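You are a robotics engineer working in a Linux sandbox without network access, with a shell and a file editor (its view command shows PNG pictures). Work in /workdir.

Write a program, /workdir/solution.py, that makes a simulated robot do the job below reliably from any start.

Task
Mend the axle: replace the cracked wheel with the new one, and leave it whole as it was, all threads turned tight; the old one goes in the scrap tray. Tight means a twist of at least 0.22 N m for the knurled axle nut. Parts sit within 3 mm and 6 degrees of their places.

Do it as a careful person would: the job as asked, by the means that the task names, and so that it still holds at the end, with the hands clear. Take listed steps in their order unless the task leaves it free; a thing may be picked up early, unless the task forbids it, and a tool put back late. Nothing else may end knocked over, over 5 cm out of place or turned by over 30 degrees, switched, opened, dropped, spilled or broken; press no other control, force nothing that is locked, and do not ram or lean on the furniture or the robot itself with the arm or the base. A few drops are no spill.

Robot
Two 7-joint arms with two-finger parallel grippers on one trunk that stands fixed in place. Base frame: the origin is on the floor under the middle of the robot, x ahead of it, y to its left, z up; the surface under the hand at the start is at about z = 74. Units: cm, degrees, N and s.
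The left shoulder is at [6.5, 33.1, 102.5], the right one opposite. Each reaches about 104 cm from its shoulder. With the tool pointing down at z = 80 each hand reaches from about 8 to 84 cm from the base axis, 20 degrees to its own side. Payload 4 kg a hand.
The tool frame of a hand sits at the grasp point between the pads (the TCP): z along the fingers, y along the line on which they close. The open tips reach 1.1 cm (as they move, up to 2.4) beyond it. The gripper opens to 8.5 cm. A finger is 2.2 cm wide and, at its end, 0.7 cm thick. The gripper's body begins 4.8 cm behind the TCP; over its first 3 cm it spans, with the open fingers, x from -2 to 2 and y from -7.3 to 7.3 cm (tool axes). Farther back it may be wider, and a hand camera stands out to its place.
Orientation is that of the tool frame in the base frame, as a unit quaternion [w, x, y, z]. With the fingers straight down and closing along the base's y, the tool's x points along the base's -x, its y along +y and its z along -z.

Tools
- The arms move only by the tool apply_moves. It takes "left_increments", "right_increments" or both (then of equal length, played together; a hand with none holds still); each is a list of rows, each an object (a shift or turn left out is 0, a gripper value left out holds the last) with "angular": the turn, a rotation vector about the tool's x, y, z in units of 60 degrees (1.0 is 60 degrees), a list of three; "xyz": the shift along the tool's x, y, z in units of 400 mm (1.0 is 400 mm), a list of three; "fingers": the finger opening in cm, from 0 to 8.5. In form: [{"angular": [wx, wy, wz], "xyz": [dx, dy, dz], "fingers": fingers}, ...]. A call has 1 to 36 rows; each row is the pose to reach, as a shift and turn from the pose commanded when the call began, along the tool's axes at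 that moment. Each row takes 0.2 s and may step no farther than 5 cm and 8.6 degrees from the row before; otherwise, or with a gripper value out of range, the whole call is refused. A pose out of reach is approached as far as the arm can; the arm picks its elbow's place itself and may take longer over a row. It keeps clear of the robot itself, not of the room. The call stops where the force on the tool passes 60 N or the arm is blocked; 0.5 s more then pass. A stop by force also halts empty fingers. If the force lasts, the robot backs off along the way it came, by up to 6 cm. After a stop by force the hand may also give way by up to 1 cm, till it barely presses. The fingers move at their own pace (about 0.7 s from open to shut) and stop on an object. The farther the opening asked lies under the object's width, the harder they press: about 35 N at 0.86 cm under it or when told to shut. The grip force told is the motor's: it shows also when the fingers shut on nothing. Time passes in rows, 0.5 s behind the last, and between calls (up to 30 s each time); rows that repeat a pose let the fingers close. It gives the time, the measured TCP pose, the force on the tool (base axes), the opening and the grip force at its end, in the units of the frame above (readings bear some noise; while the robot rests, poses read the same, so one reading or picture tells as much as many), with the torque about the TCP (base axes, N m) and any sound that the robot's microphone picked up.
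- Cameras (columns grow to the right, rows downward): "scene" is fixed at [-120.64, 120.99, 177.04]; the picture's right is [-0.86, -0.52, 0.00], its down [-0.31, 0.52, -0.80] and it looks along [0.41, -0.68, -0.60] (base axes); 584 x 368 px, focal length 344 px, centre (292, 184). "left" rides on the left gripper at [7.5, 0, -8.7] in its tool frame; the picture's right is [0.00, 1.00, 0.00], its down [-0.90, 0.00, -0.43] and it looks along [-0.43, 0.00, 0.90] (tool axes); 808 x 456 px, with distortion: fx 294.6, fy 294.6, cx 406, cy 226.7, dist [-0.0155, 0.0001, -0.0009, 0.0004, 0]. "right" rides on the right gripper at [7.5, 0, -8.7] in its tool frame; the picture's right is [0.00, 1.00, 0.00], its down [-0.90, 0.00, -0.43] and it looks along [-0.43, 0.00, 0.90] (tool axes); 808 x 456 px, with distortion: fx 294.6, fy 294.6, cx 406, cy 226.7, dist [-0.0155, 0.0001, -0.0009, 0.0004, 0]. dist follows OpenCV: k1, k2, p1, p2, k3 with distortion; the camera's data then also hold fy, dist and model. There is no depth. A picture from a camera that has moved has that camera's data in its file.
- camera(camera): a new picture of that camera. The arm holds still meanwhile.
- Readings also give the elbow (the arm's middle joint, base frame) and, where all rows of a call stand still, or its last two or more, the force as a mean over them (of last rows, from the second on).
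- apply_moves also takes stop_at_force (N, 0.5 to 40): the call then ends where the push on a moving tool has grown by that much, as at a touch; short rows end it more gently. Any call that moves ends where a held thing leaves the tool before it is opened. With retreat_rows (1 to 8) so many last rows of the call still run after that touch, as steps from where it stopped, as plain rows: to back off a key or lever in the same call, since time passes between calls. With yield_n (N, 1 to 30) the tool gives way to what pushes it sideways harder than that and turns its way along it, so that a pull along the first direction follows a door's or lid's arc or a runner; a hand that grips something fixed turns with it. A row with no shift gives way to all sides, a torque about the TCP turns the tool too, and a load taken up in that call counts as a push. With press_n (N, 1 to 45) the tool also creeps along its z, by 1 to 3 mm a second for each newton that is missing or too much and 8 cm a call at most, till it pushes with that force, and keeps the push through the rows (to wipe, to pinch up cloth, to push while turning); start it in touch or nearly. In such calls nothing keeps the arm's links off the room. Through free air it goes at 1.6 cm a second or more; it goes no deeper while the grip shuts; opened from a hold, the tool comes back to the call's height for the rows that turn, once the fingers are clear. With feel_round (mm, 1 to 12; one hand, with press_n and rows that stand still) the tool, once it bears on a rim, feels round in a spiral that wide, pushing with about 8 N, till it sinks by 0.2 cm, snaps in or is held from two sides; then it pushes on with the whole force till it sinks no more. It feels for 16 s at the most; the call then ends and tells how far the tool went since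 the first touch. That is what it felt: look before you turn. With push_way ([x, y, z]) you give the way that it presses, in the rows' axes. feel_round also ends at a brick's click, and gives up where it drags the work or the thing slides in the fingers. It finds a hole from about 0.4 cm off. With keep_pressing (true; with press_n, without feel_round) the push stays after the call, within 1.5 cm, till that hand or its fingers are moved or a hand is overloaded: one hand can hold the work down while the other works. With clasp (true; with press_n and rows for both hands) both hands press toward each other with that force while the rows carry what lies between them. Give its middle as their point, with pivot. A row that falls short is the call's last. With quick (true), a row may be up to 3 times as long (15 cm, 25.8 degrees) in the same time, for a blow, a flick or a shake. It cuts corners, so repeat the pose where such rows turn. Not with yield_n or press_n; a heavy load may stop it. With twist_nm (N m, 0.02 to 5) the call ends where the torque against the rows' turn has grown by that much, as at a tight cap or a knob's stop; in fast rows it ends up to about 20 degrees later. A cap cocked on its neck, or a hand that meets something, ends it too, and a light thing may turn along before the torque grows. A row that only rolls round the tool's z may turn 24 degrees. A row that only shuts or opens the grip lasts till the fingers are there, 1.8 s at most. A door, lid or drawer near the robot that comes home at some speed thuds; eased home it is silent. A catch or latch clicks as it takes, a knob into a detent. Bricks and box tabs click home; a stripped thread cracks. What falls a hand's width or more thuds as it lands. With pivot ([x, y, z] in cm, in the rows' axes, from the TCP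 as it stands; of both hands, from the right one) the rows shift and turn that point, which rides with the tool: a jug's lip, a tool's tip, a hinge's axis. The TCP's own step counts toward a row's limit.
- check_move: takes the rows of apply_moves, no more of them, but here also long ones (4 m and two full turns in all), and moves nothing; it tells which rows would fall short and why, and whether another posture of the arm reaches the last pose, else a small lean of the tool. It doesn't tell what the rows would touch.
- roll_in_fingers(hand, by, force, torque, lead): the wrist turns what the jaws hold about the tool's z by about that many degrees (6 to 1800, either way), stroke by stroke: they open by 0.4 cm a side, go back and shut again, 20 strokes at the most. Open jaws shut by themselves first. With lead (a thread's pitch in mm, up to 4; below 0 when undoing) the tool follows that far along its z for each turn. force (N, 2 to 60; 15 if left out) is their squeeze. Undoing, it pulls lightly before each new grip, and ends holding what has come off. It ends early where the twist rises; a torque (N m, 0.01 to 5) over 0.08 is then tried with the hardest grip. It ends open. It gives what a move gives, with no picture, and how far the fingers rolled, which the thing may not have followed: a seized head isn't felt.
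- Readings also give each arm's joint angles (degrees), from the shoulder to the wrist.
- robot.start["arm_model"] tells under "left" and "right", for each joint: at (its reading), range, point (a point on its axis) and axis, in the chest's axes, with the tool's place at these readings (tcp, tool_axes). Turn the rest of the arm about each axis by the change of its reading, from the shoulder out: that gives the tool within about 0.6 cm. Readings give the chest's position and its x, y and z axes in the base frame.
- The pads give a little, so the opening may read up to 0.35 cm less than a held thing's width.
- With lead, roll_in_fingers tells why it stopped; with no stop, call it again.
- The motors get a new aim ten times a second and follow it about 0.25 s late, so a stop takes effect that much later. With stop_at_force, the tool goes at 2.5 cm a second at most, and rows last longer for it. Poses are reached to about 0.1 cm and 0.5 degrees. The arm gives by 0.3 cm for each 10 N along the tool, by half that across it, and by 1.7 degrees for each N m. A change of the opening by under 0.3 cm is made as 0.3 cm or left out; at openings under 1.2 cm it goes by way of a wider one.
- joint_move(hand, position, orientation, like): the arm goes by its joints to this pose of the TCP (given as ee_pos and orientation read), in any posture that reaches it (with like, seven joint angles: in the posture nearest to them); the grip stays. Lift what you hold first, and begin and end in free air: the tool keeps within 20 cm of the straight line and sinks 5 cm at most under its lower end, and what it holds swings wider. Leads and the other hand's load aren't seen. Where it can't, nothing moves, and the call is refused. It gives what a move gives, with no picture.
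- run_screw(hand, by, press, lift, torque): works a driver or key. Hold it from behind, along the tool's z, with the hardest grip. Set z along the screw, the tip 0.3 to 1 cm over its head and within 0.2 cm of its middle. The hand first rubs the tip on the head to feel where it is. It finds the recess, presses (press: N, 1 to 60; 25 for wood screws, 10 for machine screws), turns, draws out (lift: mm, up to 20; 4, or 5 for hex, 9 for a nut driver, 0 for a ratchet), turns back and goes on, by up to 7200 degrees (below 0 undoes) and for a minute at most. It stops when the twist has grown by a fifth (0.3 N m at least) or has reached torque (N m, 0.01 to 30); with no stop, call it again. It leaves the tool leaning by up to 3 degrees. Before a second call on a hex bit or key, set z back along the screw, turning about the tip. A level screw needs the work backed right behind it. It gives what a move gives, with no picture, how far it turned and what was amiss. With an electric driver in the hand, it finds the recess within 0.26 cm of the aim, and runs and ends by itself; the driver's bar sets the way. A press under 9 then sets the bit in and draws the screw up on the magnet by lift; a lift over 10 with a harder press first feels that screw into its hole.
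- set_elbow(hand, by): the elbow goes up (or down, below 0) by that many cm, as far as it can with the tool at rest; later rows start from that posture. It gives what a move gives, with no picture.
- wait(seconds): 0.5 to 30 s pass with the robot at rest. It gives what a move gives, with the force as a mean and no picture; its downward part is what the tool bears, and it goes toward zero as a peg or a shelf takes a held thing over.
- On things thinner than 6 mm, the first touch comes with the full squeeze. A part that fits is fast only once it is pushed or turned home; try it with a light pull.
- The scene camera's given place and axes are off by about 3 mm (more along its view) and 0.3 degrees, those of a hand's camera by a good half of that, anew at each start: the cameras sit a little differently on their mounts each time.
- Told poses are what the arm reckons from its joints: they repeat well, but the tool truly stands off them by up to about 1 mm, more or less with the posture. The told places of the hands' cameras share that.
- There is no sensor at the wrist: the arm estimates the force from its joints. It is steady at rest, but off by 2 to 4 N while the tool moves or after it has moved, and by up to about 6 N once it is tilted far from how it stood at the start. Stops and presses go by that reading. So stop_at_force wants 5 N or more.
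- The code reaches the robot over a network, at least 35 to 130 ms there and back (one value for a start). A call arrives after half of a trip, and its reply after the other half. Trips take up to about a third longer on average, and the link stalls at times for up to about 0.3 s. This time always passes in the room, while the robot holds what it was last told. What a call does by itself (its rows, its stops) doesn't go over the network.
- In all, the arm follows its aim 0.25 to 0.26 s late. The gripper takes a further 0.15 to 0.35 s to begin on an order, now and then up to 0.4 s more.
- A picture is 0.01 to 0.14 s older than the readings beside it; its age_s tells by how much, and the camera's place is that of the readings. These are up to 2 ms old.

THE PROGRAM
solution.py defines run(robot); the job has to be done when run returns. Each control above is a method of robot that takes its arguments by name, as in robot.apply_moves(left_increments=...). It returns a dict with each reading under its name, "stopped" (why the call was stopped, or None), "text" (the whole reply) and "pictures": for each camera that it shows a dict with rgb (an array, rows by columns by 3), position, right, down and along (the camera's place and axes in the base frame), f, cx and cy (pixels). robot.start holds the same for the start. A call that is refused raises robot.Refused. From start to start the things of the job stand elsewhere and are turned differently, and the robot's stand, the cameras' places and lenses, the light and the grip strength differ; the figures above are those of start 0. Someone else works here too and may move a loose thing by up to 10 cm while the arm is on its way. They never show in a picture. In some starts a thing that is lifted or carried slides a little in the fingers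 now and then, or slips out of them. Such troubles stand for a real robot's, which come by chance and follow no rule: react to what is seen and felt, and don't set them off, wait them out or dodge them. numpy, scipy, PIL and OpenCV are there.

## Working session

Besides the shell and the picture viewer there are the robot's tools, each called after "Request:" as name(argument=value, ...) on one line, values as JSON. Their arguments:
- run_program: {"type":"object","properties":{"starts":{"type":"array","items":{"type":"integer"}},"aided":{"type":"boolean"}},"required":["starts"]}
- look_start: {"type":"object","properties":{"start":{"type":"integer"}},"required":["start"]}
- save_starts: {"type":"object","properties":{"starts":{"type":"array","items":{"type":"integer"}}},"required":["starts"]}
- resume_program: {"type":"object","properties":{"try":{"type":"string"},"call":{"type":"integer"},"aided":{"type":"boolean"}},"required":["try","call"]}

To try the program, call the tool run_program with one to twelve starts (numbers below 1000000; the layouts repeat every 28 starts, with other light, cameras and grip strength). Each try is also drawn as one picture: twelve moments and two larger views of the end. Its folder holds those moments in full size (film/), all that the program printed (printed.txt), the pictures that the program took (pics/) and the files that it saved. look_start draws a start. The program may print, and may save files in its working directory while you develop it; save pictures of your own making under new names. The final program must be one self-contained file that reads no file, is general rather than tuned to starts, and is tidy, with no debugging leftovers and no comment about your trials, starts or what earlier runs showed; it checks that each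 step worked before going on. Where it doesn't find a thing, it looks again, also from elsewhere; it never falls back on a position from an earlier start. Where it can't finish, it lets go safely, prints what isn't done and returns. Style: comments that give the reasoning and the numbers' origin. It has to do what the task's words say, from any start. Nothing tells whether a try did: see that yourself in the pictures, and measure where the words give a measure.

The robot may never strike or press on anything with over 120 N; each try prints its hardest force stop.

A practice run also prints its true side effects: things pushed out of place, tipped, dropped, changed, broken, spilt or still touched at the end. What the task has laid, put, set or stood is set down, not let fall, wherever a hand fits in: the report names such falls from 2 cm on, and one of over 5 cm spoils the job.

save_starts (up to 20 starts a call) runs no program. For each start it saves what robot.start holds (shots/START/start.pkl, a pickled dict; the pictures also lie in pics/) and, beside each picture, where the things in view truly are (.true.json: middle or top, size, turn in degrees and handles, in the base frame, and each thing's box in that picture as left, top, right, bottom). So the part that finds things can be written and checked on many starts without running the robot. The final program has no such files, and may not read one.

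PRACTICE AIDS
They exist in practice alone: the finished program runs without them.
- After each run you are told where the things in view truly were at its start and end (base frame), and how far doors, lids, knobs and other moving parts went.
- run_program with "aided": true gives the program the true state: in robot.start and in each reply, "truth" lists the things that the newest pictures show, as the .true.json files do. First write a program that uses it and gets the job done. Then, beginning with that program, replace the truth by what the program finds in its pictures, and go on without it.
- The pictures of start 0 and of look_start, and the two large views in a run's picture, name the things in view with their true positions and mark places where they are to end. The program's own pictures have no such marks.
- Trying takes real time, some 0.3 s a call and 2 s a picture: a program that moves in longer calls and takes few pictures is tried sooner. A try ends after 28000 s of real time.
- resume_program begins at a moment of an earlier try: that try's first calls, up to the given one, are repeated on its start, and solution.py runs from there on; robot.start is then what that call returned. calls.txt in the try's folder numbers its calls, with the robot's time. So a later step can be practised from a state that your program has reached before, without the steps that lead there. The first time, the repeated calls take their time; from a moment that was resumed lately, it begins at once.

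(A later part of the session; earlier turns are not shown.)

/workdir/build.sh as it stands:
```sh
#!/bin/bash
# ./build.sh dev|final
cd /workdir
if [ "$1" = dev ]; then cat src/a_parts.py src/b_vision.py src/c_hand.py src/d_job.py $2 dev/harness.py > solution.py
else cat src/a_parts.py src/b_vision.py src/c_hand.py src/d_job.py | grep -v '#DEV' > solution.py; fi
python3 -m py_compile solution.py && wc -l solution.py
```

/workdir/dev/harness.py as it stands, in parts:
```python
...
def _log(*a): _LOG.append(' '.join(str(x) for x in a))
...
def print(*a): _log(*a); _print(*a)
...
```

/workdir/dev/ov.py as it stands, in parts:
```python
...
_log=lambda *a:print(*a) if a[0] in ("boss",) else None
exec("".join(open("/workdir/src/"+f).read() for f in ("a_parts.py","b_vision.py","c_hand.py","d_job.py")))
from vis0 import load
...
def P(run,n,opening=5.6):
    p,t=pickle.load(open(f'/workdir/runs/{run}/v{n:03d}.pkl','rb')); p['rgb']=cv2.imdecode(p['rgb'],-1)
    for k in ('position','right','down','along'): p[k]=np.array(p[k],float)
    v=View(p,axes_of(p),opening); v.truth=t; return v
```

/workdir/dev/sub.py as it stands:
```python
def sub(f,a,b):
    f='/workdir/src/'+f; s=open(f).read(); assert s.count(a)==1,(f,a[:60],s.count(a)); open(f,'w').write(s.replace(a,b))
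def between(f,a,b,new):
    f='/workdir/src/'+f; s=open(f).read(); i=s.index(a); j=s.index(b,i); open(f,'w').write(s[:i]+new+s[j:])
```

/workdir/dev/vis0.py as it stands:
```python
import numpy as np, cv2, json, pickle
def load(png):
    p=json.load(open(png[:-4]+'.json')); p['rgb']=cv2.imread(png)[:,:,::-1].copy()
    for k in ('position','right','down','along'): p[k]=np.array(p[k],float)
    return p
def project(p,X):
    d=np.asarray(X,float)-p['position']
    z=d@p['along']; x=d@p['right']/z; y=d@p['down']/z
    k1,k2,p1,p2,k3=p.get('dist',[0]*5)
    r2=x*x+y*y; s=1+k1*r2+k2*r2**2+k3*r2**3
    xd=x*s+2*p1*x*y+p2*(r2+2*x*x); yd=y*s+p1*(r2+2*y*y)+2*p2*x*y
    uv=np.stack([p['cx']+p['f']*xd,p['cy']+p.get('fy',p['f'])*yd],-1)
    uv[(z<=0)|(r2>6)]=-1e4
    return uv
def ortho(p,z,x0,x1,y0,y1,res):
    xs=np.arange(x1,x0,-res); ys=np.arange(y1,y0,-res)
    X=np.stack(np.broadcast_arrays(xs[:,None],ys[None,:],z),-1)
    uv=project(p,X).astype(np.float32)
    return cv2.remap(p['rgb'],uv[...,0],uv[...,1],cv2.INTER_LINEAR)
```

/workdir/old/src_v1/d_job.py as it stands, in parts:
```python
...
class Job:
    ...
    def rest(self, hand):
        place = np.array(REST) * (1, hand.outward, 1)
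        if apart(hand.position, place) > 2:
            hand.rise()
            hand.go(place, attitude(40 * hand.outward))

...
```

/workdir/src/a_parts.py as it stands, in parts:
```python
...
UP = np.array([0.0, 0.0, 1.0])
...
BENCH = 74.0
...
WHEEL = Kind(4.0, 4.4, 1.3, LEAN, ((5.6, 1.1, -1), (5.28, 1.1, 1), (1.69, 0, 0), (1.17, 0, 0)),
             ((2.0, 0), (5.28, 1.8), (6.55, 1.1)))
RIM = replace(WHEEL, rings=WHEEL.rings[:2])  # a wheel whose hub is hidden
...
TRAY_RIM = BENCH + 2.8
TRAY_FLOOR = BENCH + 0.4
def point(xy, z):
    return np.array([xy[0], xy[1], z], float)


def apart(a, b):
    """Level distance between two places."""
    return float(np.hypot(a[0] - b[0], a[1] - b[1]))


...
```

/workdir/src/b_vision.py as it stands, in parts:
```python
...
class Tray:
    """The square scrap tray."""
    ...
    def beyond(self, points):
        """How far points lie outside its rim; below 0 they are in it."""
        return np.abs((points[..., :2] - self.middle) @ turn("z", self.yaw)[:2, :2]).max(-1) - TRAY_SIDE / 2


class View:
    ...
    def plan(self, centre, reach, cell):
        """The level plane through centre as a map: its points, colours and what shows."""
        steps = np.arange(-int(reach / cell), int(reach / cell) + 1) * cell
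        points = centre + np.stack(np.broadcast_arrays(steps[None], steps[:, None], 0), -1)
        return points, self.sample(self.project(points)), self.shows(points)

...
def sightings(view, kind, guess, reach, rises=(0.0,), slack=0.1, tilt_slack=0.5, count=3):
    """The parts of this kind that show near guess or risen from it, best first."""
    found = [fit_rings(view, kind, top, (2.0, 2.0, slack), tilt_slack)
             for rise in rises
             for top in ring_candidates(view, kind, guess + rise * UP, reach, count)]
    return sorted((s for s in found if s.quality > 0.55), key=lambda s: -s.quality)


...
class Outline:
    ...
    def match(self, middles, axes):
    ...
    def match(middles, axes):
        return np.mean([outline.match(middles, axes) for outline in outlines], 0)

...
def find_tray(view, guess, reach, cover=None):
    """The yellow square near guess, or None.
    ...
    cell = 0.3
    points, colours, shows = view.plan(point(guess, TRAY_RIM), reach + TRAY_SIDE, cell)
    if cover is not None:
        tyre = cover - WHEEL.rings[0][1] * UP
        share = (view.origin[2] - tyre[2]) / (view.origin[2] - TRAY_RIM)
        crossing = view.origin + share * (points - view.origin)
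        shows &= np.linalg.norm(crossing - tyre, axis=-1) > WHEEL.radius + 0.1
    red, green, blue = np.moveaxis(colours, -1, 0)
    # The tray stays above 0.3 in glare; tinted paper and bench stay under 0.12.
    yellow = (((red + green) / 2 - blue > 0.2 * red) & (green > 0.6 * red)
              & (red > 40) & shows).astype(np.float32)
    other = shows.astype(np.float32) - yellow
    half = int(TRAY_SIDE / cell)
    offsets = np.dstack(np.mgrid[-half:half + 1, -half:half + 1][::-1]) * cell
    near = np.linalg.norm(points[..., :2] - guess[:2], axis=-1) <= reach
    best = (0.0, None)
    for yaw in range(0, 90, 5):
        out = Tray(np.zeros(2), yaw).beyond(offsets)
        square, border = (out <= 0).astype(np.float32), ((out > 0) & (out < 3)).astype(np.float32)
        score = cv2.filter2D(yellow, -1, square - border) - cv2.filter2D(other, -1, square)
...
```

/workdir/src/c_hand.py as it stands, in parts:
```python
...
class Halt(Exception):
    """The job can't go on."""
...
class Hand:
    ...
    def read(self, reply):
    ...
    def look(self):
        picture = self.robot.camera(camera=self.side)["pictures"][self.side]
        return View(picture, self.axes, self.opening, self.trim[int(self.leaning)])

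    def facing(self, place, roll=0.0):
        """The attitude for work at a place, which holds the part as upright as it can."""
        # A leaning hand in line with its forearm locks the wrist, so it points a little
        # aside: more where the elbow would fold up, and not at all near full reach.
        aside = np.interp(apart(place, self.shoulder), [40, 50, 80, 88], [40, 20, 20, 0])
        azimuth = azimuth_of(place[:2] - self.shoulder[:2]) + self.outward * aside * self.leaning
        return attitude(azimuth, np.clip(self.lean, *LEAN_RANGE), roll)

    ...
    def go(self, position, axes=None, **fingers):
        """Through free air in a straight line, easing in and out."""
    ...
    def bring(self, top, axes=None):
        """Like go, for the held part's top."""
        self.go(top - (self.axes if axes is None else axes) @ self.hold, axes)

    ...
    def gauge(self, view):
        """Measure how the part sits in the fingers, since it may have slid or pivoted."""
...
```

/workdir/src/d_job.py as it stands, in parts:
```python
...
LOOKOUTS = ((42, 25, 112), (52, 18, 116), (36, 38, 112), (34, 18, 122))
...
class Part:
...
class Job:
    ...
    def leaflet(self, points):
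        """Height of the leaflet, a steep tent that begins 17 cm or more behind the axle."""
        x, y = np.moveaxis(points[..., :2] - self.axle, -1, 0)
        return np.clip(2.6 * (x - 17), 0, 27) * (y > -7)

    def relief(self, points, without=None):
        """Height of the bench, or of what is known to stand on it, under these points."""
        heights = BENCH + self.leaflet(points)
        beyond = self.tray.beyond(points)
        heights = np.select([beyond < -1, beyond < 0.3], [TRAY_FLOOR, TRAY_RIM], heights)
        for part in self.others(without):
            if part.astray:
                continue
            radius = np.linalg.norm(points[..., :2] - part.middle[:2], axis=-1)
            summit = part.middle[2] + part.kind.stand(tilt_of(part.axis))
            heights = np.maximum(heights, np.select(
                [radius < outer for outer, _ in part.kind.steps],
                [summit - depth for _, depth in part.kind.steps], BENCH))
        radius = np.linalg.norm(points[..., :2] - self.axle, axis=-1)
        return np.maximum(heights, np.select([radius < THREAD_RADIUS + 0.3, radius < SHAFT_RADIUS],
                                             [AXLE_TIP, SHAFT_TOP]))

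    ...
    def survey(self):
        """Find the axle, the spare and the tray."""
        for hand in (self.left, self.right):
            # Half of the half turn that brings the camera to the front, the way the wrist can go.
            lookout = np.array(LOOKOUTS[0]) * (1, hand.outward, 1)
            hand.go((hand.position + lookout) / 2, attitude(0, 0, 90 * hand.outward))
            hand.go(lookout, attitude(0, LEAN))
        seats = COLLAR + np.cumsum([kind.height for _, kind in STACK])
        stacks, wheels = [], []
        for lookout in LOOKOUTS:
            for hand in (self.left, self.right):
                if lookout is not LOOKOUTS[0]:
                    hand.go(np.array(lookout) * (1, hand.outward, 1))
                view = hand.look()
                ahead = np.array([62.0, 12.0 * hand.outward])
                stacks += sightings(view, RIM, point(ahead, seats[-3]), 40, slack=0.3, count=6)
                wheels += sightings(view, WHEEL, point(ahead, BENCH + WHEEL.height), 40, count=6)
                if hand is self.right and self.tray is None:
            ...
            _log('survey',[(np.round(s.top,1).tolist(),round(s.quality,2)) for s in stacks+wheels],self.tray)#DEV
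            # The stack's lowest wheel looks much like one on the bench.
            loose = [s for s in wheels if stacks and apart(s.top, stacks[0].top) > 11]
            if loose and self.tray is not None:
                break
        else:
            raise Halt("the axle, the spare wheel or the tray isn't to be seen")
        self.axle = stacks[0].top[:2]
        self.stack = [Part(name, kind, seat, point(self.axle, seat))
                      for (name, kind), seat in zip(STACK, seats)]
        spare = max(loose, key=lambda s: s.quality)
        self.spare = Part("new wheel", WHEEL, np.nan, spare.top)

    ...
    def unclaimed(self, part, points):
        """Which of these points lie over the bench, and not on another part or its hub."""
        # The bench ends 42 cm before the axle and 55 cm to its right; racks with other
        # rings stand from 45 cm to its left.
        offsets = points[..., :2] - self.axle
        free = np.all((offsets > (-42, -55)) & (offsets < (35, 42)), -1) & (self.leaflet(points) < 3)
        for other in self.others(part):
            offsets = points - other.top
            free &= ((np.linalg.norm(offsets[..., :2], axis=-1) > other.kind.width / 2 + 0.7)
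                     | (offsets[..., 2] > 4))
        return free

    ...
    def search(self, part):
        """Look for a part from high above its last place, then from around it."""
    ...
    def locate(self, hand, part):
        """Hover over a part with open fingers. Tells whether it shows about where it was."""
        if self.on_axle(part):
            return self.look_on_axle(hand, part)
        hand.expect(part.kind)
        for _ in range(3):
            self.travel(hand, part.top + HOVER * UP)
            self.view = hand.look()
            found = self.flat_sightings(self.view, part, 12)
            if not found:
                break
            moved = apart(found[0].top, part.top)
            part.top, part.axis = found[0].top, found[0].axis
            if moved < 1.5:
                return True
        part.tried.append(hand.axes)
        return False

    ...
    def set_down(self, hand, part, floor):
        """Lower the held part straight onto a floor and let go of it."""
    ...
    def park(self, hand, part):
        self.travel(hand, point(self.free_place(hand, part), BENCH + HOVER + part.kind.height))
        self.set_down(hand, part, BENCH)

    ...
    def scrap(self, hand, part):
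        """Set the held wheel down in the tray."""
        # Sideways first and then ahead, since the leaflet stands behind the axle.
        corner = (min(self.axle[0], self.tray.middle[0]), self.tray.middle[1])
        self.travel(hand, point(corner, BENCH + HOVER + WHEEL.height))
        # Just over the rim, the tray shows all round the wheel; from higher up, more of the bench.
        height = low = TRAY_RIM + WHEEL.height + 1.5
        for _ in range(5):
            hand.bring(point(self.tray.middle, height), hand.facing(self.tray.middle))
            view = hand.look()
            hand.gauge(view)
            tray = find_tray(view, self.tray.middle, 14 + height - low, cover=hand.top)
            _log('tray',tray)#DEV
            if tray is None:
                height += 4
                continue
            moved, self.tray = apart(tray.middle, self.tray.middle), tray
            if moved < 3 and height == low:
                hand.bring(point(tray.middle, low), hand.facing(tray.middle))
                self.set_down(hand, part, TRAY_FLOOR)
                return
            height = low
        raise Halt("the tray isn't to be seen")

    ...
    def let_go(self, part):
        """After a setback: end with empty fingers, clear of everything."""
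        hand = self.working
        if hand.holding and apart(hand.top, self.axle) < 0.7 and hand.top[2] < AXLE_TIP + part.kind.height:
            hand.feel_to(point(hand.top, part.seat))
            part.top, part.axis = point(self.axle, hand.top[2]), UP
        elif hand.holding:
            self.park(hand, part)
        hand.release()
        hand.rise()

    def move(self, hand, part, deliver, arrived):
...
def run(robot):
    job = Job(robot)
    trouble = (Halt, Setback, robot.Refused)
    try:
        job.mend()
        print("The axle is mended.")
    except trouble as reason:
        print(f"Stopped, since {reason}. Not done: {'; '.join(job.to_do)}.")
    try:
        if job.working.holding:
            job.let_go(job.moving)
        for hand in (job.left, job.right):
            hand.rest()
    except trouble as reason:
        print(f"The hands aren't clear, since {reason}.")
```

View /workdir/dev/a.png

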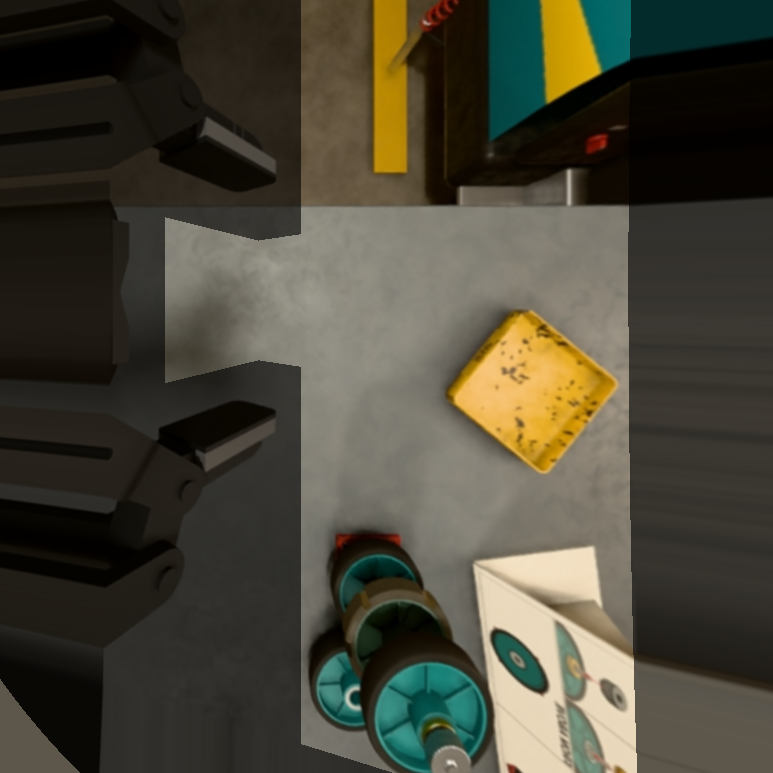

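```bash
cd /workdir; cat > dev/t_tray2.py <<'E'
import sys,re,glob,os; sys.path.insert(0,'/workdir/dev')
from ov import *
def cases():
    for d in sorted(glob.glob('runs/0*')):
        if not os.path.exists(d+'/log.txt'): continue
        L=open(d+'/log.txt').read().split('\n'); n=None; side=None; top=None; first=None
        for l in L:
            m=re.match(r'  #(\d+) pic (\w+)',l)
            if m:
                n,side=int(m[1]),m[2]
                if side=='right' and first is None: first=n
            if not os.path.exists(f'{d}/v{n or 0:03d}.pkl'): continue
            if l.startswith('survey') and first==n: yield d[5:],n,None
            if l.startswith('gauge'):
                m=re.search(r'\(\[([-\d., ]+)\]',l); top=m and np.array([float(x) for x in m[1].split(',')])
            if l.startswith('tray') and top is not None: yield d[5:],n,top
def truth(v):
    for o in v.truth or []:
        if 'tray' in o['name']: return Tray(np.array(o.get('top',o.get('centre'))[:2]),o['yaw'])
if __name__=='__main__':
  for run,n,cover in cases():
    v=P(run,n,8.5 if cover is None else 4.0); T=truth(v)
    if T is None: print(run,n,'no truth'); continue
    pts,col,sh=v.plan(point(T.middle,TRAY_RIM),50,0.5)
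    if cover is not None:
        tyre=cover-1.1*UP; share=(v.origin[2]-tyre[2])/(v.origin[2]-TRAY_RIM)
        sh&=np.linalg.norm(v.origin+share*(pts-v.origin)-tyre,axis=-1)>6.7
    b=T.beyond(pts); ins=col[sh&(b<-0.7)]; out=col[sh&(b>1.5)&(b<5)]
    if len(ins)<10 or len(out)<10: print(run,n,'few'); continue
    def sat(c): return ((c[:,0]+c[:,1])/2-c[:,2])/c[:,0].clip(1)
    g=np.median(out,0); a=lambda c:((c[:,0]+c[:,1])/2-c[:,2])
    print(run,n,'S' if cover is None else 'c','bench',g.round(),'tray',np.median(ins,0).round(),'sat',np.percentile(sat(ins),[10,50]).round(2),'abs',np.percentile(a(ins),[10,50]).round(),'bsat',np.percentile(sat(out),[50,80]).round(2),'n',len(ins)//4,len(out)//4)
E
python3 dev/t_tray2.py 2>&1 | cut -c1-170
```

```text
022_start14 6 S bench [129. 141. 141.] tray [245. 208.  99.] sat [0.41 0.5 ] abs [100. 122.] bsat [-0.05 -0.04] n 274 309
022_start2 6 S bench [146. 155. 158.] tray [245. 204. 111.] sat [0.38 0.45] abs [ 92. 109.] bsat [-0.05 -0.04] n 277 243
022_start21 6 S bench [123. 130. 136.] tray [224. 183.  83.] sat [0.5  0.53] abs [103. 119.] bsat [-0.08 -0.07] n 272 343
022_start7 6 S bench [121. 124. 120.] tray [226. 180.  83.] sat [0.45 0.52] abs [102. 117.] bsat [0.02 0.03] n 272 326
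023_start1 6 S bench [119. 123. 128.] tray [232. 185.  86.] sat [0.46 0.52] abs [107. 119.] bsat [-0.06 -0.05] n 275 343
023_start1 137 c bench [118. 122. 127.] tray [173. 130.   4.] sat [0.51 0.82] abs [ 85. 121.] bsat [-0.06 -0.05] n 17 154
023_start15 6 S bench [172. 171. 168.] tray [254. 218. 139.] sat [0.33 0.38] abs [84. 94.] bsat [0.02 0.03] n 275 335
023_start15 128 c bench [171. 171. 168.] tray [230. 167.  12.] sat [0.46 0.79] abs [ 96. 161.] bsat [0.02 0.02] n 21 157
023_start19 6 S bench [136. 133. 128.] tray [239. 184.  92.] sat [0.44 0.49] abs [104. 116.] bsat [0.05 0.06] n 275 343
023_start19 116 c bench [144. 141. 136.] tray [200. 142.   5.] sat [0.53 0.79] abs [ 97. 142.] bsat [0.05 0.06] n 18 155
023_start2 6 S bench [146. 155. 158.] tray [245. 203. 111.] sat [0.38 0.46] abs [ 92. 110.] bsat [-0.05 -0.04] n 277 243
023_start2 129 c bench [127. 136. 140.] tray [183. 143.  16.] sat [0.49 0.79] abs [ 85. 122.] bsat [-0.06 -0.05] n 25 156
023_start26 6 S bench [154. 157. 149.] tray [240. 196. 113.] sat [0.36 0.43] abs [ 86. 103.] bsat [0.04 0.05] n 275 343
023_start26 116 c bench [147. 150. 143.] tray [201. 149.  13.] sat [0.51 0.8 ] abs [106. 136.] bsat [0.04 0.04] n 25 157
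023_start9 6 S bench [158. 147. 137.] tray [250. 188. 108.] sat [0.39 0.44] abs [ 96. 109.] bsat [0.1  0.11] n 276 342
023_start9 125 c bench [155. 145. 136.] tray [204. 135.   6.] sat [0.49 0.78] abs [ 95. 135.] bsat [0.09 0.1 ] n 17 152
024_start104 6 S bench [135. 132. 127.] tray [222. 176.  98.] sat [0.36 0.45] abs [81. 98.] bsat [0.05 0.07] n 275 342
024_start111 6 S bench [174. 167. 159.] tray [254. 204. 130.] sat [0.31 0.39] abs [78. 97.] bsat [0.06 0.08] n 276 343
024_start118 6 S bench [178. 177. 172.] tray [255. 232. 139.] sat [0.34 0.4 ] abs [ 86. 101.] bsat [0.03 0.04] n 275 343
024_start127 6 S bench [130. 129. 127.] tray [235. 185.  95.] sat [0.43 0.48] abs [100. 113.] bsat [0.02 0.03] n 275 336
024_start135 6 S bench [154. 151. 139.] tray [254. 204. 108.] sat [0.42 0.47] abs [106. 119.] bsat [0.09 0.09] n 275 343
024_start140 6 S bench [113. 113. 119.] tray [204. 162.  86.] sat [0.4  0.47] abs [81. 93.] bsat [-0.06 -0.05] n 277 338
035_start100 6 S bench [133. 127. 114.] tray [234. 177.  64.] sat [0.44 0.6 ] abs [107. 133.] bsat [0.12 0.13] n 275 313
035_start100 114 few
035_start100 116 few
035_start100 118 few
035_start100 120 few
035_start100 122 few
035_start103 6 S bench [128. 134. 134.] tray [236. 190.  83.] sat [0.49 0.54] abs [114. 127.] bsat [-0.01 -0.  ] n 275 343
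035_start103 115 c bench [132. 138. 138.] tray [190. 145.   4.] sat [0.58 0.84] abs [ 90. 136.] bsat [-0.02 -0.01] n 22 156
035_start106 6 S bench [124. 134. 141.] tray [251. 209.  91.] sat [0.5  0.55] abs [117. 135.] bsat [-0.1  -0.09] n 276 346
035_start106 118 c bench [113. 123. 129.] tray [163. 128.   3.] sat [0.51 0.84] abs [ 82. 121.] bsat [-0.1  -0.09] n 15 153
035_start109 6 S bench [113. 111. 108.] tray [208. 158.  47.] sat [0.59 0.65] abs [117. 133.] bsat [0.04 0.05] n 275 343
035_start109 136 c bench [113. 111. 108.] tray [142. 100.   1.] sat [0.6  0.82] abs [ 72. 109.] bsat [0.04 0.05] n 23 156
035_start113 6 S bench [125. 125. 124.] tray [220. 175.  95.] sat [0.4  0.46] abs [88. 99.] bsat [0.01 0.01] n 275 343
035_start113 116 c bench [136. 137. 136.] tray [190. 140.   6.] sat [0.52 0.81] abs [ 97. 135.] bsat [0.01 0.01] n 16 152
035_start116 6 S bench [113. 114. 112.] tray [206. 163.  75.] sat [0.45 0.53] abs [ 94. 107.] bsat [0.01 0.02] n 275 344
035_start116 117 c bench [121. 122. 120.] tray [155. 113.   3.] sat [0.57 0.82] abs [ 86. 121.] bsat [0.01 0.02] n 17 153
035_start120 6 S bench [124. 128. 136.] tray [224. 175.  68.] sat [0.51 0.58] abs [113. 128.] bsat [-0.08 -0.07] n 272 343
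035_start120 117 c bench [127. 131. 140.] tray [180. 133.   6.] sat [0.48 0.79] abs [ 85. 125.] bsat [-0.09 -0.08] n 21 156
035_start123 6 S bench [137. 142. 142.] tray [254. 219.  96.] sat [0.45 0.54] abs [113. 135.] bsat [-0.02 -0.01] n 275 337
035_start123 118 c bench [121. 126. 126.] tray [179. 137.   5.] sat [0.51 0.8 ] abs [ 71. 128.] bsat [-0.03 -0.02] n 14 151
```

```bash
cd /workdir; grep -n "twist" runs/035_start113/log.txt; awk '/^  #(19[0-9]|2[0-4][0-9]) /' runs/035_start113/log.txt | sed -E 's/J \[[^]]*\]//; s/@@.*//' | cut -c1-140; python3 - <<'E'
import pickle,glob
for r in ('113','116'):
  for f in sorted(glob.glob(f'/workdir/runs/035_start{r}/v*.pkl'))[-2:]:
    p,t=pickle.load(open(f,'rb')); print(f[-22:],[o for o in t if 'axle nut' in o['name']])
E
```

```text
293:nut: twist 0.28 N m
  #190 t445 l n1  [40.16, 16.86, 76.56] F [0.8, 1.5, 1.3] T [-0.19, 0.17, -0.11] w 3.57 g 31.7   
  #191 t447 l n9  [40.18, 16.93, 99.47] F [0.6, -0.7, -3.1] T [0.07, 0.14, -0.2] w 3.57 g 31.6   
  #192 t450 l n9  [65.0, 11.94, 99.3] F [-0.2, 0.4, -0.9] T [-0.11, -0.02, -0.01] w 3.57 g 31.6   
  #193 pic left wheel [65.0, 12.0, 77.8] t0 | wheel [65.0, 12.1, 84.4] t0 | wheel [65.0, 12.0, 91.0] t0 | washer [65.0, 12.0, 93.4] t0 | nut
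  #194 t451 l n2  [65.0, 11.93, 98.56] F [-0.2, 0.2, 0.2] T [0.0, 0.06, -0.06] w 3.57 g 31.3   
  #195 t452 l n2  [65.0, 11.96, 98.36] F [0.1, -0.6, -0.6] T [0.14, 0.02, -0.05] w 3.57 g 31.7   
  #196 t453 l n2  [65.1, 11.96, 98.46] F [-0.3, -0.1, -1.5] T [-0.04, 0.1, -0.01] w 3.57 g 31.0   
  #197 t455 l n8 {'stop_at_force': 6.0} [64.98, 12.02, 97.85] F [1.5, 0.8, 0.6] T [-0.11, 0.33, -0.07] w 3.57 g 31.6  STOP stopped in row 7 
  #198 t456 l n5 {'stop_at_force': 6.0} [65.0, 12.03, 97.36] F [-2.4, 0.6, 0.1] T [-0.09, 0.28, -0.08] w 3.57 g 30.9  STOP stopped in row 5 
  #199 t459 l n10  [65.05, 11.98, 97.39] F [-3.0, 0.5, -1.3] T [0.1, 0.12, -0.08] w 3.57 g 31.6   
  #200 t460 l n1  [65.17, 11.98, 97.34] F [0.8, 0.1, -1.7] T [-0.14, 0.16, -0.09] w 5.17 g 0.1   
  #201 t461 l n2  [64.93, 11.97, 97.27] F [-0.3, -0.2, -1.0] T [-0.05, 0.06, -0.03] w 5.21 g 0.1   
  #202 t462 l n2  [65.05, 11.96, 97.16] F [-1.2, -0.7, 0.6] T [0.03, -0.16, -0.03] w 5.17 g 0.1   
  #203 t466 l n18  [64.97, 11.96, 97.12] F [0.5, -1.0, -0.1] T [0.1, 0.08, -0.04] w 4.56 g 0.0   
  #204 t471 l n18  [65.01, 12.0, 97.08] F [0.3, 1.9, 0.3] T [0.06, 0.17, -0.13] w 3.57 g 31.8   
  #205 t476 l n18  [64.97, 11.89, 97.09] F [-0.5, 0.6, 0.0] T [-0.17, -0.04, -0.03] w 4.56 g 0.0   
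  #206 t481 l n18  [65.01, 12.02, 96.94] F [1.2, 1.2, 0.6] T [0.21, 0.32, -0.04] w 3.59 g 30.7   
  #207 t486 l n18  [65.0, 11.86, 97.01] F [0.4, -1.2, 0.4] T [0.17, 0.24, 0.01] w 4.56 g 0.0   
  #208 t490 l n18  [64.99, 11.99, 96.84] F [2.0, -0.5, -0.4] T [-0.03, 0.39, -0.13] w 3.59 g 31.2   
  #209 t495 l n18  [65.05, 11.95, 96.95] F [-0.8, 0.7, -0.1] T [-0.16, -0.13, -0.01] w 4.6 g 0.1   
  #210 t500 l n18  [65.01, 12.01, 96.85] F [-1.2, 1.7, 0.7] T [-0.06, -0.02, -0.01] w 3.59 g 31.4   
  #211 t504 l n18  [65.03, 11.89, 96.8] F [0.8, 0.0, -0.5] T [-0.04, 0.1, -0.05] w 4.56 g 0.0   
  #212 t509 l n18  [65.0, 12.0, 96.72] F [0.0, 3.1, -0.3] T [-0.07, 0.1, -0.16] w 3.57 g 31.3   
  #213 t514 l n18  [65.02, 12.0, 96.66] F [0.2, -0.9, 0.4] T [0.06, 0.08, -0.07] w 4.56 g 0.0   
  #214 t519 l n18  [64.98, 12.0, 96.66] F [-1.8, 0.4, 0.3] T [0.08, 0.4, -0.08] w 3.57 g 30.8   
  #215 t524 l n18  [65.04, 11.94, 96.71] F [-0.8, -0.2, -0.4] T [-0.12, -0.06, -0.05] w 4.6 g 0.1   
  #216 t528 l n18  [64.99, 12.0, 96.53] F [-3.6, 0.8, 1.4] T [-0.2, 0.25, 0.04] w 3.57 g 32.0   
  #217 t533 l n18  [65.01, 11.94, 96.53] F [0.8, 1.0, 0.2] T [-0.09, 0.23, -0.16] w 4.6 g 0.0   
  #218 t539 l n18  [65.0, 11.99, 96.37] F [0.0, 0.5, 1.3] T [-0.17, 0.07, -0.12] w 3.59 g 31.4   
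  #219 t544 l n18  [65.07, 11.99, 96.46] F [0.0, 0.9, -0.2] T [-0.14, 0.03, -0.11] w 4.51 g 0.0   
  #220 t549 l n18  [65.03, 11.99, 96.36] F [-3.1, 1.9, 2.4] T [-0.07, 0.39, -0.04] w 3.59 g 31.2   
  #221 t554 l n18  [65.11, 11.96, 96.4] F [0.6, -0.3, 0.4] T [-0.03, 0.19, -0.08] w 4.51 g 0.0   
  #222 t559 l n18  [64.98, 11.98, 96.3] F [-3.1, 0.8, 2.3] T [-0.04, 0.16, 0.11] w 3.57 g 31.7   
  #223 t564 l n18  [65.08, 11.89, 96.22] F [-0.9, -0.2, 0.7] T [0.01, -0.11, -0.02] w 4.56 g 0.1   
  #224 t569 l n18  [65.03, 12.03, 96.28] F [-2.7, 3.3, 2.1] T [-0.09, -0.17, 0.26] w 3.59 g 32.0   
  #225 t573 l n10  [64.99, 11.94, 96.19] F [-0.6, 0.4, 0.1] T [-0.07, -0.08, 0.02] w 4.56 g 0.1   
  #226 t574 l n1  [65.14, 11.95, 96.29] F [2.3, 0.0, -1.3] T [-0.15, 0.07, -0.01] w 3.59 g 31.9   
  #227 t575 l n1  [65.09, 11.97, 96.29] F [3.0, -2.0, -0.4] T [0.08, 0.15, 0.26] w 3.59 g 31.9   
  #228 t575 l n1  [65.06, 11.94, 96.28] F [0.6, -0.5, 0.7] T [0.0, 0.12, 0.24] w 3.59 g 31.5   
  #229 t576 l n1  [65.07, 11.92, 96.28] F [-0.7, 1.3, 1.4] T [-0.21, -0.08, 0.2] w 3.57 g 31.8   
  #230 t577 l n1  [65.07, 11.92, 96.28] F [0.2, 0.2, 0.2] T [-0.06, 0.1, 0.0] w 3.57 g 31.6   
  #231 t578 l n1  [65.07, 11.92, 96.28] F [-1.0, -0.9, -0.2] T [0.04, -0.04, 0.27] w 3.53 g 32.0   
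  #232 t578 l n1  [65.06, 11.92, 96.28] F [-1.4, -1.9, 1.6] T [0.22, -0.06, 0.46] w 3.57 g 32.0   
  #233 t579 l n1  [65.07, 11.91, 96.28] F [-1.3, 0.0, 1.5] T [-0.17, -0.07, 0.31] w 3.59 g 31.8   
  #234 t580 l n1  [65.05, 11.93, 96.27] F [-0.2, 0.1, -1.6] T [0.03, 0.04, -0.02] w 5.21 g 0.0   
  #235 t581 l n1  [65.04, 11.92, 96.27] F [0.6, 0.3, -0.3] T [-0.13, -0.03, -0.03] w 5.21 g 0.0   
  #236 t582 l n1  [65.06, 11.96, 96.27] F [-0.7, 0.0, -0.6] T [-0.02, -0.06, -0.02] w 5.21 g 0.0   
  #237 t583 l n1  [65.07, 12.02, 96.27] F [0.5, 0.2, 0.2] T [-0.02, 0.13, -0.06] w 5.21 g 0.1   
  #238 t584 l n1  [65.1, 11.91, 96.21] F [0.1, 1.0, 0.5] T [-0.16, 0.03, 0.09] w 5.17 g 0.1   
  #239 t584 l n1  [65.11, 11.93, 96.26] F [0.9, 1.6, -0.8] T [-0.25, 0.19, -0.09] w 5.21 g 0.1   
  #240 t585 l n1  [65.08, 11.95, 96.19] F [0.3, 1.2, -0.8] T [-0.28, 0.13, -0.02] w 5.21 g 0.1   
  #241 t586 l n1  [65.07, 11.95, 96.22] F [-0.7, -0.4, -0.2] T [0.19, -0.08, 0.02] w 5.21 g 0.0   
  #242 t588 l n5  [65.07, 11.92, 96.28] F [-0.5, 0.5, -0.9] T [-0.21, 0.04, -0.03] w 5.21 g 0.0   
  #243 t588 l n1  [65.05, 11.91, 96.23] F [-0.7, 0.4, -0.9] T [-0.18, 0.01, -0.01] w 5.17 g 0.1   
  #244 t589 l n2  [64.99, 11.97, 99.41] F [0.2, 0.7, 0.1] T [-0.11, 0.15, 0.0] w 5.17 g 0.0   
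  #245 pic left wheel [65.0, 12.0, 77.8] t0 | wheel [65.0, 12.1, 84.4] t0 | wheel [65.0, 12.0, 90.9] t0 | washer [65.0, 12.0, 93.4] t0 | nut
  #246 t590 l n2  [64.99, 12.01, 100.07] F [1.5, 0.8, -0.6] T [-0.16, 0.26, -0.11] w 5.21 g 0.1   
  #247 t592 l n3  [65.03, 11.98, 106.09] F [0.4, -0.1, -0.8] T [-0.12, 0.04, -0.06] w 5.21 g 0.1   
  #248 t595 l n0 {'hand': 'left'} [43.98, 52.05, 107.98] F [1.3, -2.2, 1.4] T [0.31, 0.2, 0.05] w 5.21 g 0.1   
/035_start113/v193.pkl [{'name': 'knurled axle nut', 'centre': [65.0, 12.0, 97.6], 'size': [3.6, 3.6, 1.6], 'yaw': -78.0, 'tilt': 1, 'foot_top_z': [96.7, 98.4]}]
/035_start113/v245.pkl [{'name': 'knurled axle nut', 'centre': [65.0, 12.0, 94.4], 'size': [3.6, 3.6, 1.6], 'yaw': 90.0, 'tilt': 0, 'foot_top_z': [93.6, 95.2]}]
/035_start116/v196.pkl [{'name': 'knurled axle nut', 'centre': [60.0, 7.1, 97.5], 'size': [3.6, 3.6, 1.6], 'yaw': -84.0, 'tilt': 1, 'foot_top_z': [96.6, 98.3]}]
/035_start116/v245.pkl [{'name': 'knurled axle nut', 'centre': [60.0, 7.0, 94.4], 'size': [3.6, 3.6, 1.6], 'yaw': -167.0, 'tilt': 0, 'foot_top_z': [93.6, 95.2]}]
```

```bash
cd /workdir; for r in 113 116 103 106; do echo == $r; python3 - $r <<'E'
import sys,re
L=[l for l in open(f'/workdir/runs/035_start{sys.argv[1]}/log.txt')]
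i=max(k for k,l in enumerate(L) if l.startswith('gauge'))
out=[]
for l in L[i:]:
    m=re.match(r'  #(\d+) t\d+ \w n(\d+).*?(\[[^]]*\]) F (\[[^]]*\]) T \[[^,]*,[^,]*, ([^]]*)\] w (\S+)',l)
    if m and float(m[6])<3.7 and int(m[2])>1:
        z=re.search(r'nut \[[^,]*,[^,]*, ([^]]*)\]',l)
        out.append('#%s z%s T%s nut%s'%(m[1],eval(m[3])[2],m[5],z and z[1]))
print(' | '.join(out))
E
done; ls runs/035_start113 | head -20; ls runs/035_start113/pics | tail -4
```

```text
== 113
#194 z98.56 T-0.06 nut96.8 | #195 z98.36 T-0.05 nut96.6 | #196 z98.46 T-0.01 nut96.7 | #197 z97.85 T-0.07 nut96.1 | #198 z97.36 T-0.08 nut95.6 | #199 z97.39 T-0.08 nut95.6 | #204 z97.08 T-0.13 nut95.3 | #206 z96.94 T-0.04 nut95.2 | #208 z96.84 T-0.13 nut95.1 | #210 z96.85 T-0.01 nut95.0 | #212 z96.72 T-0.16 nut94.9 | #214 z96.66 T-0.08 nut94.8 | #216 z96.53 T0.04 nut94.7 | #218 z96.37 T-0.12 nut94.6 | #220 z96.36 T-0.04 nut94.5 | #222 z96.3 T0.11 nut94.4 | #224 z96.28 T0.26 nut94.4
== 116
#197 z98.5 T0.13 nut96.7 | #198 z97.25 T0.17 nut95.4 | #199 z97.17 T0.15 nut95.3 | #204 z97.05 T0.09 nut95.2 | #206 z97.05 T0.14 nut95.1 | #208 z96.93 T0.26 nut95.0 | #210 z96.87 T0.02 nut94.9 | #212 z96.73 T0.05 nut94.9 | #214 z96.61 T0.21 nut94.8 | #216 z96.51 T0.19 nut94.7 | #218 z96.49 T0.05 nut94.6 | #220 z96.37 T0.18 nut94.5 | #222 z96.3 T0.61 nut94.4 | #224 z96.29 T0.5 nut94.4
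== 103
#197 z98.5 T0.13 nut96.7 | #198 z97.2 T0.07 nut95.4 | #199 z97.16 T0.15 nut95.3 | #204 z97.1 T0.07 nut95.2 | #206 z96.96 T0.0 nut95.1 | #208 z96.92 T0.05 nut95.0 | #210 z96.82 T0.08 nut94.9 | #212 z96.74 T0.06 nut94.9 | #214 z96.65 T0.05 nut94.8 | #216 z96.56 T0.02 nut94.7 | #218 z96.43 T-0.01 nut94.6 | #220 z96.35 T0.16 nut94.5 | #222 z96.32 T0.62 nut94.4 | #224 z96.3 T0.53 nut94.4
== 106
#199 z98.53 T0.32 nut96.7 | #200 z98.4 T0.32 nut96.5 | #201 z98.53 T0.17 nut96.7 | #202 z97.23 T0.28 nut95.4 | #203 z97.15 T0.28 nut95.3 | #208 z97.0 T0.0 nut95.2 | #210 z96.95 T0.24 nut95.1 | #212 z96.88 T0.25 nut95.0 | #214 z96.81 T0.21 nut94.9 | #216 z96.65 T0.07 nut94.9 | #218 z96.6 T0.14 nut94.8 | #220 z96.54 T0.23 nut94.7 | #222 z96.49 T0.12 nut94.6 | #224 z96.31 T0.16 nut94.5 | #226 z96.31 T0.42 nut94.4 | #228 z96.27 T0.39 nut94.4
calls.txt
film
film.png
log.txt
pics
printed.txt
solution.py
v005.pkl
v006.pkl
v009.pkl
v013.pkl
v015.pkl
v018.pkl
v021.pkl
v024.pkl
v060.pkl
v063.pkl
v072.pkl
v075.pkl
v076.pkl
230_left.json
230_left.png
287_left.json
287_left.png
```

```bash
cd /workdir; python3 - <<'E'
import sys; sys.path.insert(0,'dev')
from sub import *
sub('b_vision.py','''    # The tray stays above 0.3 in glare; tinted paper and bench stay under 0.12.
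    yellow = (((red + green) / 2 - blue > 0.2 * red) & (green > 0.6 * red)
              & (red > 40) & shows).astype(np.float32)
''','''    # In shade and in glare the tray keeps over 70 levels; in warm light the floor has 30.
    yellow = (((red + green) / 2 - blue > 52) & (green > 0.6 * red) & shows).astype(np.float32)
''')
sub('d_job.py','''    def relief(self, points, without=None):''','''    def on_bench(self, points):
        """Which points lie over the part of the bench that belongs to this job."""
        # The bench ends 42 cm before the axle and 55 cm to its right; racks with other
        # rings stand from 45 cm to its left.
        offsets = points[..., :2] - self.axle
        return np.all((offsets > (-42, -55)) & (offsets < (40, 42)), -1) & (self.leaflet(points) < 3)

    def relief(self, points, without=None):''')
sub('d_job.py','''        # The bench ends 42 cm before the axle and 55 cm to its right; racks with other
        # rings stand from 45 cm to its left.
        offsets = points[..., :2] - self.axle
        free = np.all((offsets > (-42, -55)) & (offsets < (35, 42)), -1) & (self.leaflet(points) < 3)
        for other''','''        free = self.on_bench(points)
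        for other''')
between('d_job.py','        stacks, wheels = [], []\n','        self.stack = [Part(name','''        stacks, wheels, trays = [], [], []
        for lookout in LOOKOUTS:
            for hand in (self.left, self.right):
                if lookout is not LOOKOUTS[0]:
                    hand.go(np.array(lookout) * (1, hand.outward, 1))
                view = hand.look()
                ahead = np.array([62.0, 12.0 * hand.outward])
                stacks += sightings(view, RIM, point(ahead, seats[-3]), 40, slack=0.3, count=6)
                wheels += sightings(view, WHEEL, point(ahead, BENCH + WHEEL.height), 40, count=6)
            trays.append(find_tray(view, ahead, 40))
            _log('survey',[(np.round(s.top,1).tolist(),round(s.quality,2)) for s in sorted(stacks,key=lambda s:-s.quality)+wheels],trays[-1])#DEV
            if not stacks:
                continue
            self.axle = max(stacks, key=lambda s: s.quality).top[:2]
            self.tray = next((tray for tray in trays if tray and self.on_bench(tray.middle)), None)
            # The stack's lowest wheel looks much like one on the bench.
            loose = [s for s in wheels if apart(s.top, self.axle) > 11 and self.on_bench(s.top)]
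            if loose and self.tray:
                break
        else:
            raise Halt("the axle, the spare wheel or the tray isn't to be seen")
''')
between('d_job.py','        # Just over the rim, the tray shows all round','        raise Halt("the tray isn\'t to be seen")','''        # Just over the rim, the tray shows all round the wheel. Where it doesn't, the hand
        # draws back and up to see more of the bench.
        low, misses = TRAY_RIM + WHEEL.height + 1.5, 0
        for _ in range(6):
            top = point(self.tray.middle, low) + misses * np.array([-5.0, 0.0, 4.0])
            hand.bring(top, hand.facing(top))
            view = hand.look()
            hand.gauge(view)
            tray = find_tray(view, self.tray.middle, 14 + 4 * misses, cover=hand.top)
            _log('tray',tray)#DEV
            if tray is None or not self.on_bench(tray.middle):
                misses += 1
                continue
            self.tray, misses = tray, 0
            if np.linalg.norm(point(tray.middle, low) - top) < 3:
                hand.bring(point(tray.middle, low), hand.facing(tray.middle))
                self.set_down(hand, part, TRAY_FLOOR)
                return
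''')
sub('d_job.py','''        elif hand.holding:
            self.park(hand, part)
''','''        elif hand.holding:
            if hand.wound:
                hand.rest()
            self.park(hand, part)
''')
sub('d_job.py','''    try:
        if job.working.holding:
            job.let_go(job.moving)
        for hand in (job.left, job.right):
            hand.rest()
    except trouble as reason:
        print(f"The hands aren't clear, since {reason}.")
''','''    for _ in range(3):
        try:
            if job.working.holding:
                job.let_go(job.moving)
            for hand in (job.left, job.right):
                hand.rest()
            return
        except trouble as reason:
            print(f"The hands aren't clear yet, since {reason}.")
''')
E
cat > dev/t_tray3.py <<'E'
import sys; sys.path.insert(0,'/workdir/dev')
from t_tray2 import *
for run,n,cover in cases():
    v=P(run,n,8.5 if cover is None else 4.0); T=truth(v)
    t=find_tray(v,np.array([62.,-12]),40) if cover is None else find_tray(v,cover[:2],14,cover)
    print(run[4:],n,t and round(apart(t.middle,T.middle),1),t and round((t.yaw-T.yaw+45)%90-45),end=' | ')
E
python3 dev/t_tray3.py; python3 - <<'E'
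import json,glob,numpy as np
for f in sorted(glob.glob('/workdir/shots/*/pics/*scene.true.json'),key=lambda f:int(f.split('/')[3])):
    L=[]
    for g in glob.glob(f.replace('scene','*')):
        d=json.load(open(g)); L+=d if isinstance(d,list) else d.get('things',d)
    ax=[o for o in L if 'cracked' in o['name'] or 'axle nut' in o['name']]
    tr=[o for o in L if 'tray' in o['name']]
    if not ax or not tr: continue
    a=np.array(ax[0]['centre'][:2]); t=np.array(tr[0].get('top',tr[0].get('centre'))[:2])
    sp=[np.array(o['centre'][:2])-a for o in L if o['name']=='wheel' and o['centre'][2]<77]
    print(f.split('/')[3],(t-a).round(),sp[0].round() if sp else None,end=' | ')
E
```

```text
start14 6 0.4 -1 | start2 6 0.5 2 | start21 6 0.4 1 | start7 6 0.4 0 | start1 6 0.4 0 | start1 137 0.2 0 | start15 6 0.5 -1 | start15 128 0.2 -1 | start19 6 0.2 -1 | start19 116 0.2 -1 | start2 6 0.5 2 | start2 129 0.4 2 | start26 6 0.4 0 | start26 116 0.2 0 | start9 6 0.2 0 | start9 125 0.3 0 | start104 6 0.6 5 | start111 6 0.3 -2 | start118 6 0.6 -1 | start127 6 0.3 -1 | start135 6 0.3 0 | start140 6 0.4 2 | start100 6 0.2 1 | start100 114 None None | start100 116 None None | start100 118 None None | start100 120 None None | start100 122 None None | start103 6 0.4 -1 | start103 115 0.2 -1 | start106 6 0.5 -1 | start106 118 0.2 -1 | start109 6 0.6 -1 | start109 136 0.3 -1 | start113 6 0.2 0 | start113 116 0.2 0 | start116 6 0.0 0 | start116 117 0.0 0 | start120 6 0.4 1 | start120 117 0.2 1 | start123 6 0.3 -1 | start123 118 0.3 -1 | 0 [ 21. -31.] [-9. 19.] | 1 [  2. -35.] [-4. 25.] | 2 [ 24. -20.] [ 4. 34.] | 3 [  8. -31.] [-5. 21.] | 4 [  5. -34.] [-12.  20.] | 5 [ 22. -24.] [-1. 24.] | 6 [  8. -31.] [ 3. 32.] | 7 [ 18. -33.] [ 5. 17.] | 8 [  3. -18.] [-3. 19.] | 9 [  7. -26.] [ 4.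 22.] | 10 [ 23. -18.] [ 0. 19.] | 11 [ 23. -17.] [ 5. 28.] | 12 [ 11. -22.] [-5. 24.] | 13 [ 14. -25.] [-2. 19.] | 14 [ 24. -24.] [ 3. 20.] | 15 [  1. -29.] [ 8. 18.] | 16 [ 24. -28.] [-3. 15.] | 17 [ 12. -26.] [ 9. 20.] | 18 [  2. -21.] [-9. 18.] | 19 [  8. -28.] [13. 19.] | 20 [ 23. -24.] [ 5. 36.] | 21 [  4. -20.] [ 7. 34.] | 22 [  4. -30.] [-0. 25.] | 23 [  4. -29.] [ 1. 24.] | 24 [ 21. -28.] [-10.  18.] | 25 [  6. -22.] [12. 24.] | 26 [ 15. -27.] [ 4. 36.] | 27 [ 14. -33.] [-0. 18.] | 
```

```bash
cd /workdir; python3 - <<'E'
import sys; sys.path.insert(0,'dev')
from sub import *
sub('d_job.py','''        # The bench ends 42 cm before the axle and 55 cm to its right; racks with other
        # rings stand from 45 cm to its left.''','''        # The bench ends 42 cm before the axle and 55 cm to its right; a rack with other
        # rings begins 48 cm to its left.''')
sub('d_job.py','(offsets < (40, 42))','(offsets < (40, 46.5))')
sub('d_job.py','''            trays.append(find_tray(view, ahead, 40))
''','''            trays.append(find_tray(view, ahead, 40))  # in the right hand's picture
''')
E
./build.sh dev
cat > dev/margins.py <<'E'
"""Least margins of the perception in runs."""
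import sys,re,glob,numpy as np
for d in sys.argv[1:]:
    L=open(d+'/log.txt').read().replace('np.float64','').replace('np.float32','').replace('array','').split('\n')
    on={};fl={};g=[];w=[];other=[]
    for l in L:
        if l.startswith('on axle'):
            m=re.match(r'on axle (\w+ ?\w*) \(\(\[.*\]\), \(?([\d.]+)',l)
            if m: on.setdefault(m[1].split()[-1],[]).append(float(m[2]))
            else: other.append(l)
        elif l.startswith('flat'):
            q=[float(x) for x in re.findall(r'\], \(?([\d.]+)',l)]; k=l.split(' [')[0].split()[-1]
            fl.setdefault(k,[]).append(max(q,default=0))
        elif l.startswith('gauge'):
            g.append(max([float(x) for x in re.findall(r'\], \(?([\d.]+)',l)],default=0))
        elif l.startswith('wear'): w.append(re.sub('[()]','',l[5:]))
        elif l.startswith(('refused','Stopped','Trace')) or re.match(r'[a-z ]+: ',l): other.append(l[:60])
    print(d[5:],'axle',{k[:2]:min(v) for k,v in on.items()},'flat',{k[:2]:min(v) for k,v in fl.items()},'gauge',min(g,default=None),w,other)
E
python3 dev/margins.py runs/035*
```

```text
1540 solution.py
035_start100 axle {'nu': 0.96, 'wa': 0.93, 'wh': 0.81, 'sp': 0.82} flat {'nu': 1.0, 'wa': 0.98, 'wh': 1.0, 'sp': 0.89} gauge 0.87 ['0.47 0.36', '0.09 0.77'] ["Stopped, since the tray isn't to be seen. Not done: scrap th"]
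035_start103 axle {'nu': 0.93, 'wa': 0.89, 'wh': 0.85, 'sp': 0.85} flat {'nu': 0.95, 'wa': 1.0, 'wh': 0.99, 'sp': 0.9} gauge 0.95 ['0.52 0.34', '0.18 0.76'] ['nut: twist 0.39 N m']
035_start106 axle {'nu': 0.91, 'wa': 0.87, 'wh': 0.83, 'sp': 0.8} flat {'nu': 0.99, 'wa': 1.0, 'wh': 0.97, 'sp': 0.87} gauge 0.94 ['0.57 0.3', '0.25 0.77'] ['nut: twist 0.40 N m']
035_start109 axle {'nu': 0.91, 'wa': 0.87, 'wh': 0.79, 'sp': 0.8} flat {'nu': 1.0, 'wa': 1.0, 'wh': 0.92, 'sp': 0.82} gauge 0.93 ['0.54 0.31', '0.14 0.74'] ['middle wheel: it slipped out of the fingers', 'nut: twist 0.34 N m']
035_start113 axle {'nu': 0.96, 'wa': 0.88, 'wh': 0.89, 'sp': 0.87} flat {'nu': 1.0, 'wa': 0.97, 'wh': 0.99, 'sp': 0.92} gauge 0.97 ['0.46 0.33', '0.11 0.77'] ['nut: twist 0.28 N m']
035_start116 axle {'nu': 0.9, 'wa': 0.91, 'wh': 0.8, 'sp': 0.84} flat {'nu': 1.0, 'wa': 1.0, 'wh': 0.99, 'sp': 0.94} gauge 0.93 ['0.55 0.32', '0.2 0.77'] ['nut: twist 0.31 N m']
035_start120 axle {'nu': 0.94, 'wa': 0.94, 'wh': 0.77, 'sp': 0.83} flat {'nu': 1.0, 'wa': 0.99, 'wh': 0.93, 'sp': 0.82} gauge 0.95 ['0.52 0.33', '0.14 0.76'] ['top wheel: it slipped out of the fingers', 'nut: twist 0.45 N m']
035_start123 axle {'nu': 0.94, 'wa': 0.8, 'wh': 0.92, 'sp': 0.82} flat {'nu': 0.98, 'wa': 0.98, 'wh': 0.98, 'sp': 0.91} gauge 0.88 ['0.5 0.34', '0.17 0.81'] ['nut: twist 0.30 N m']
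```

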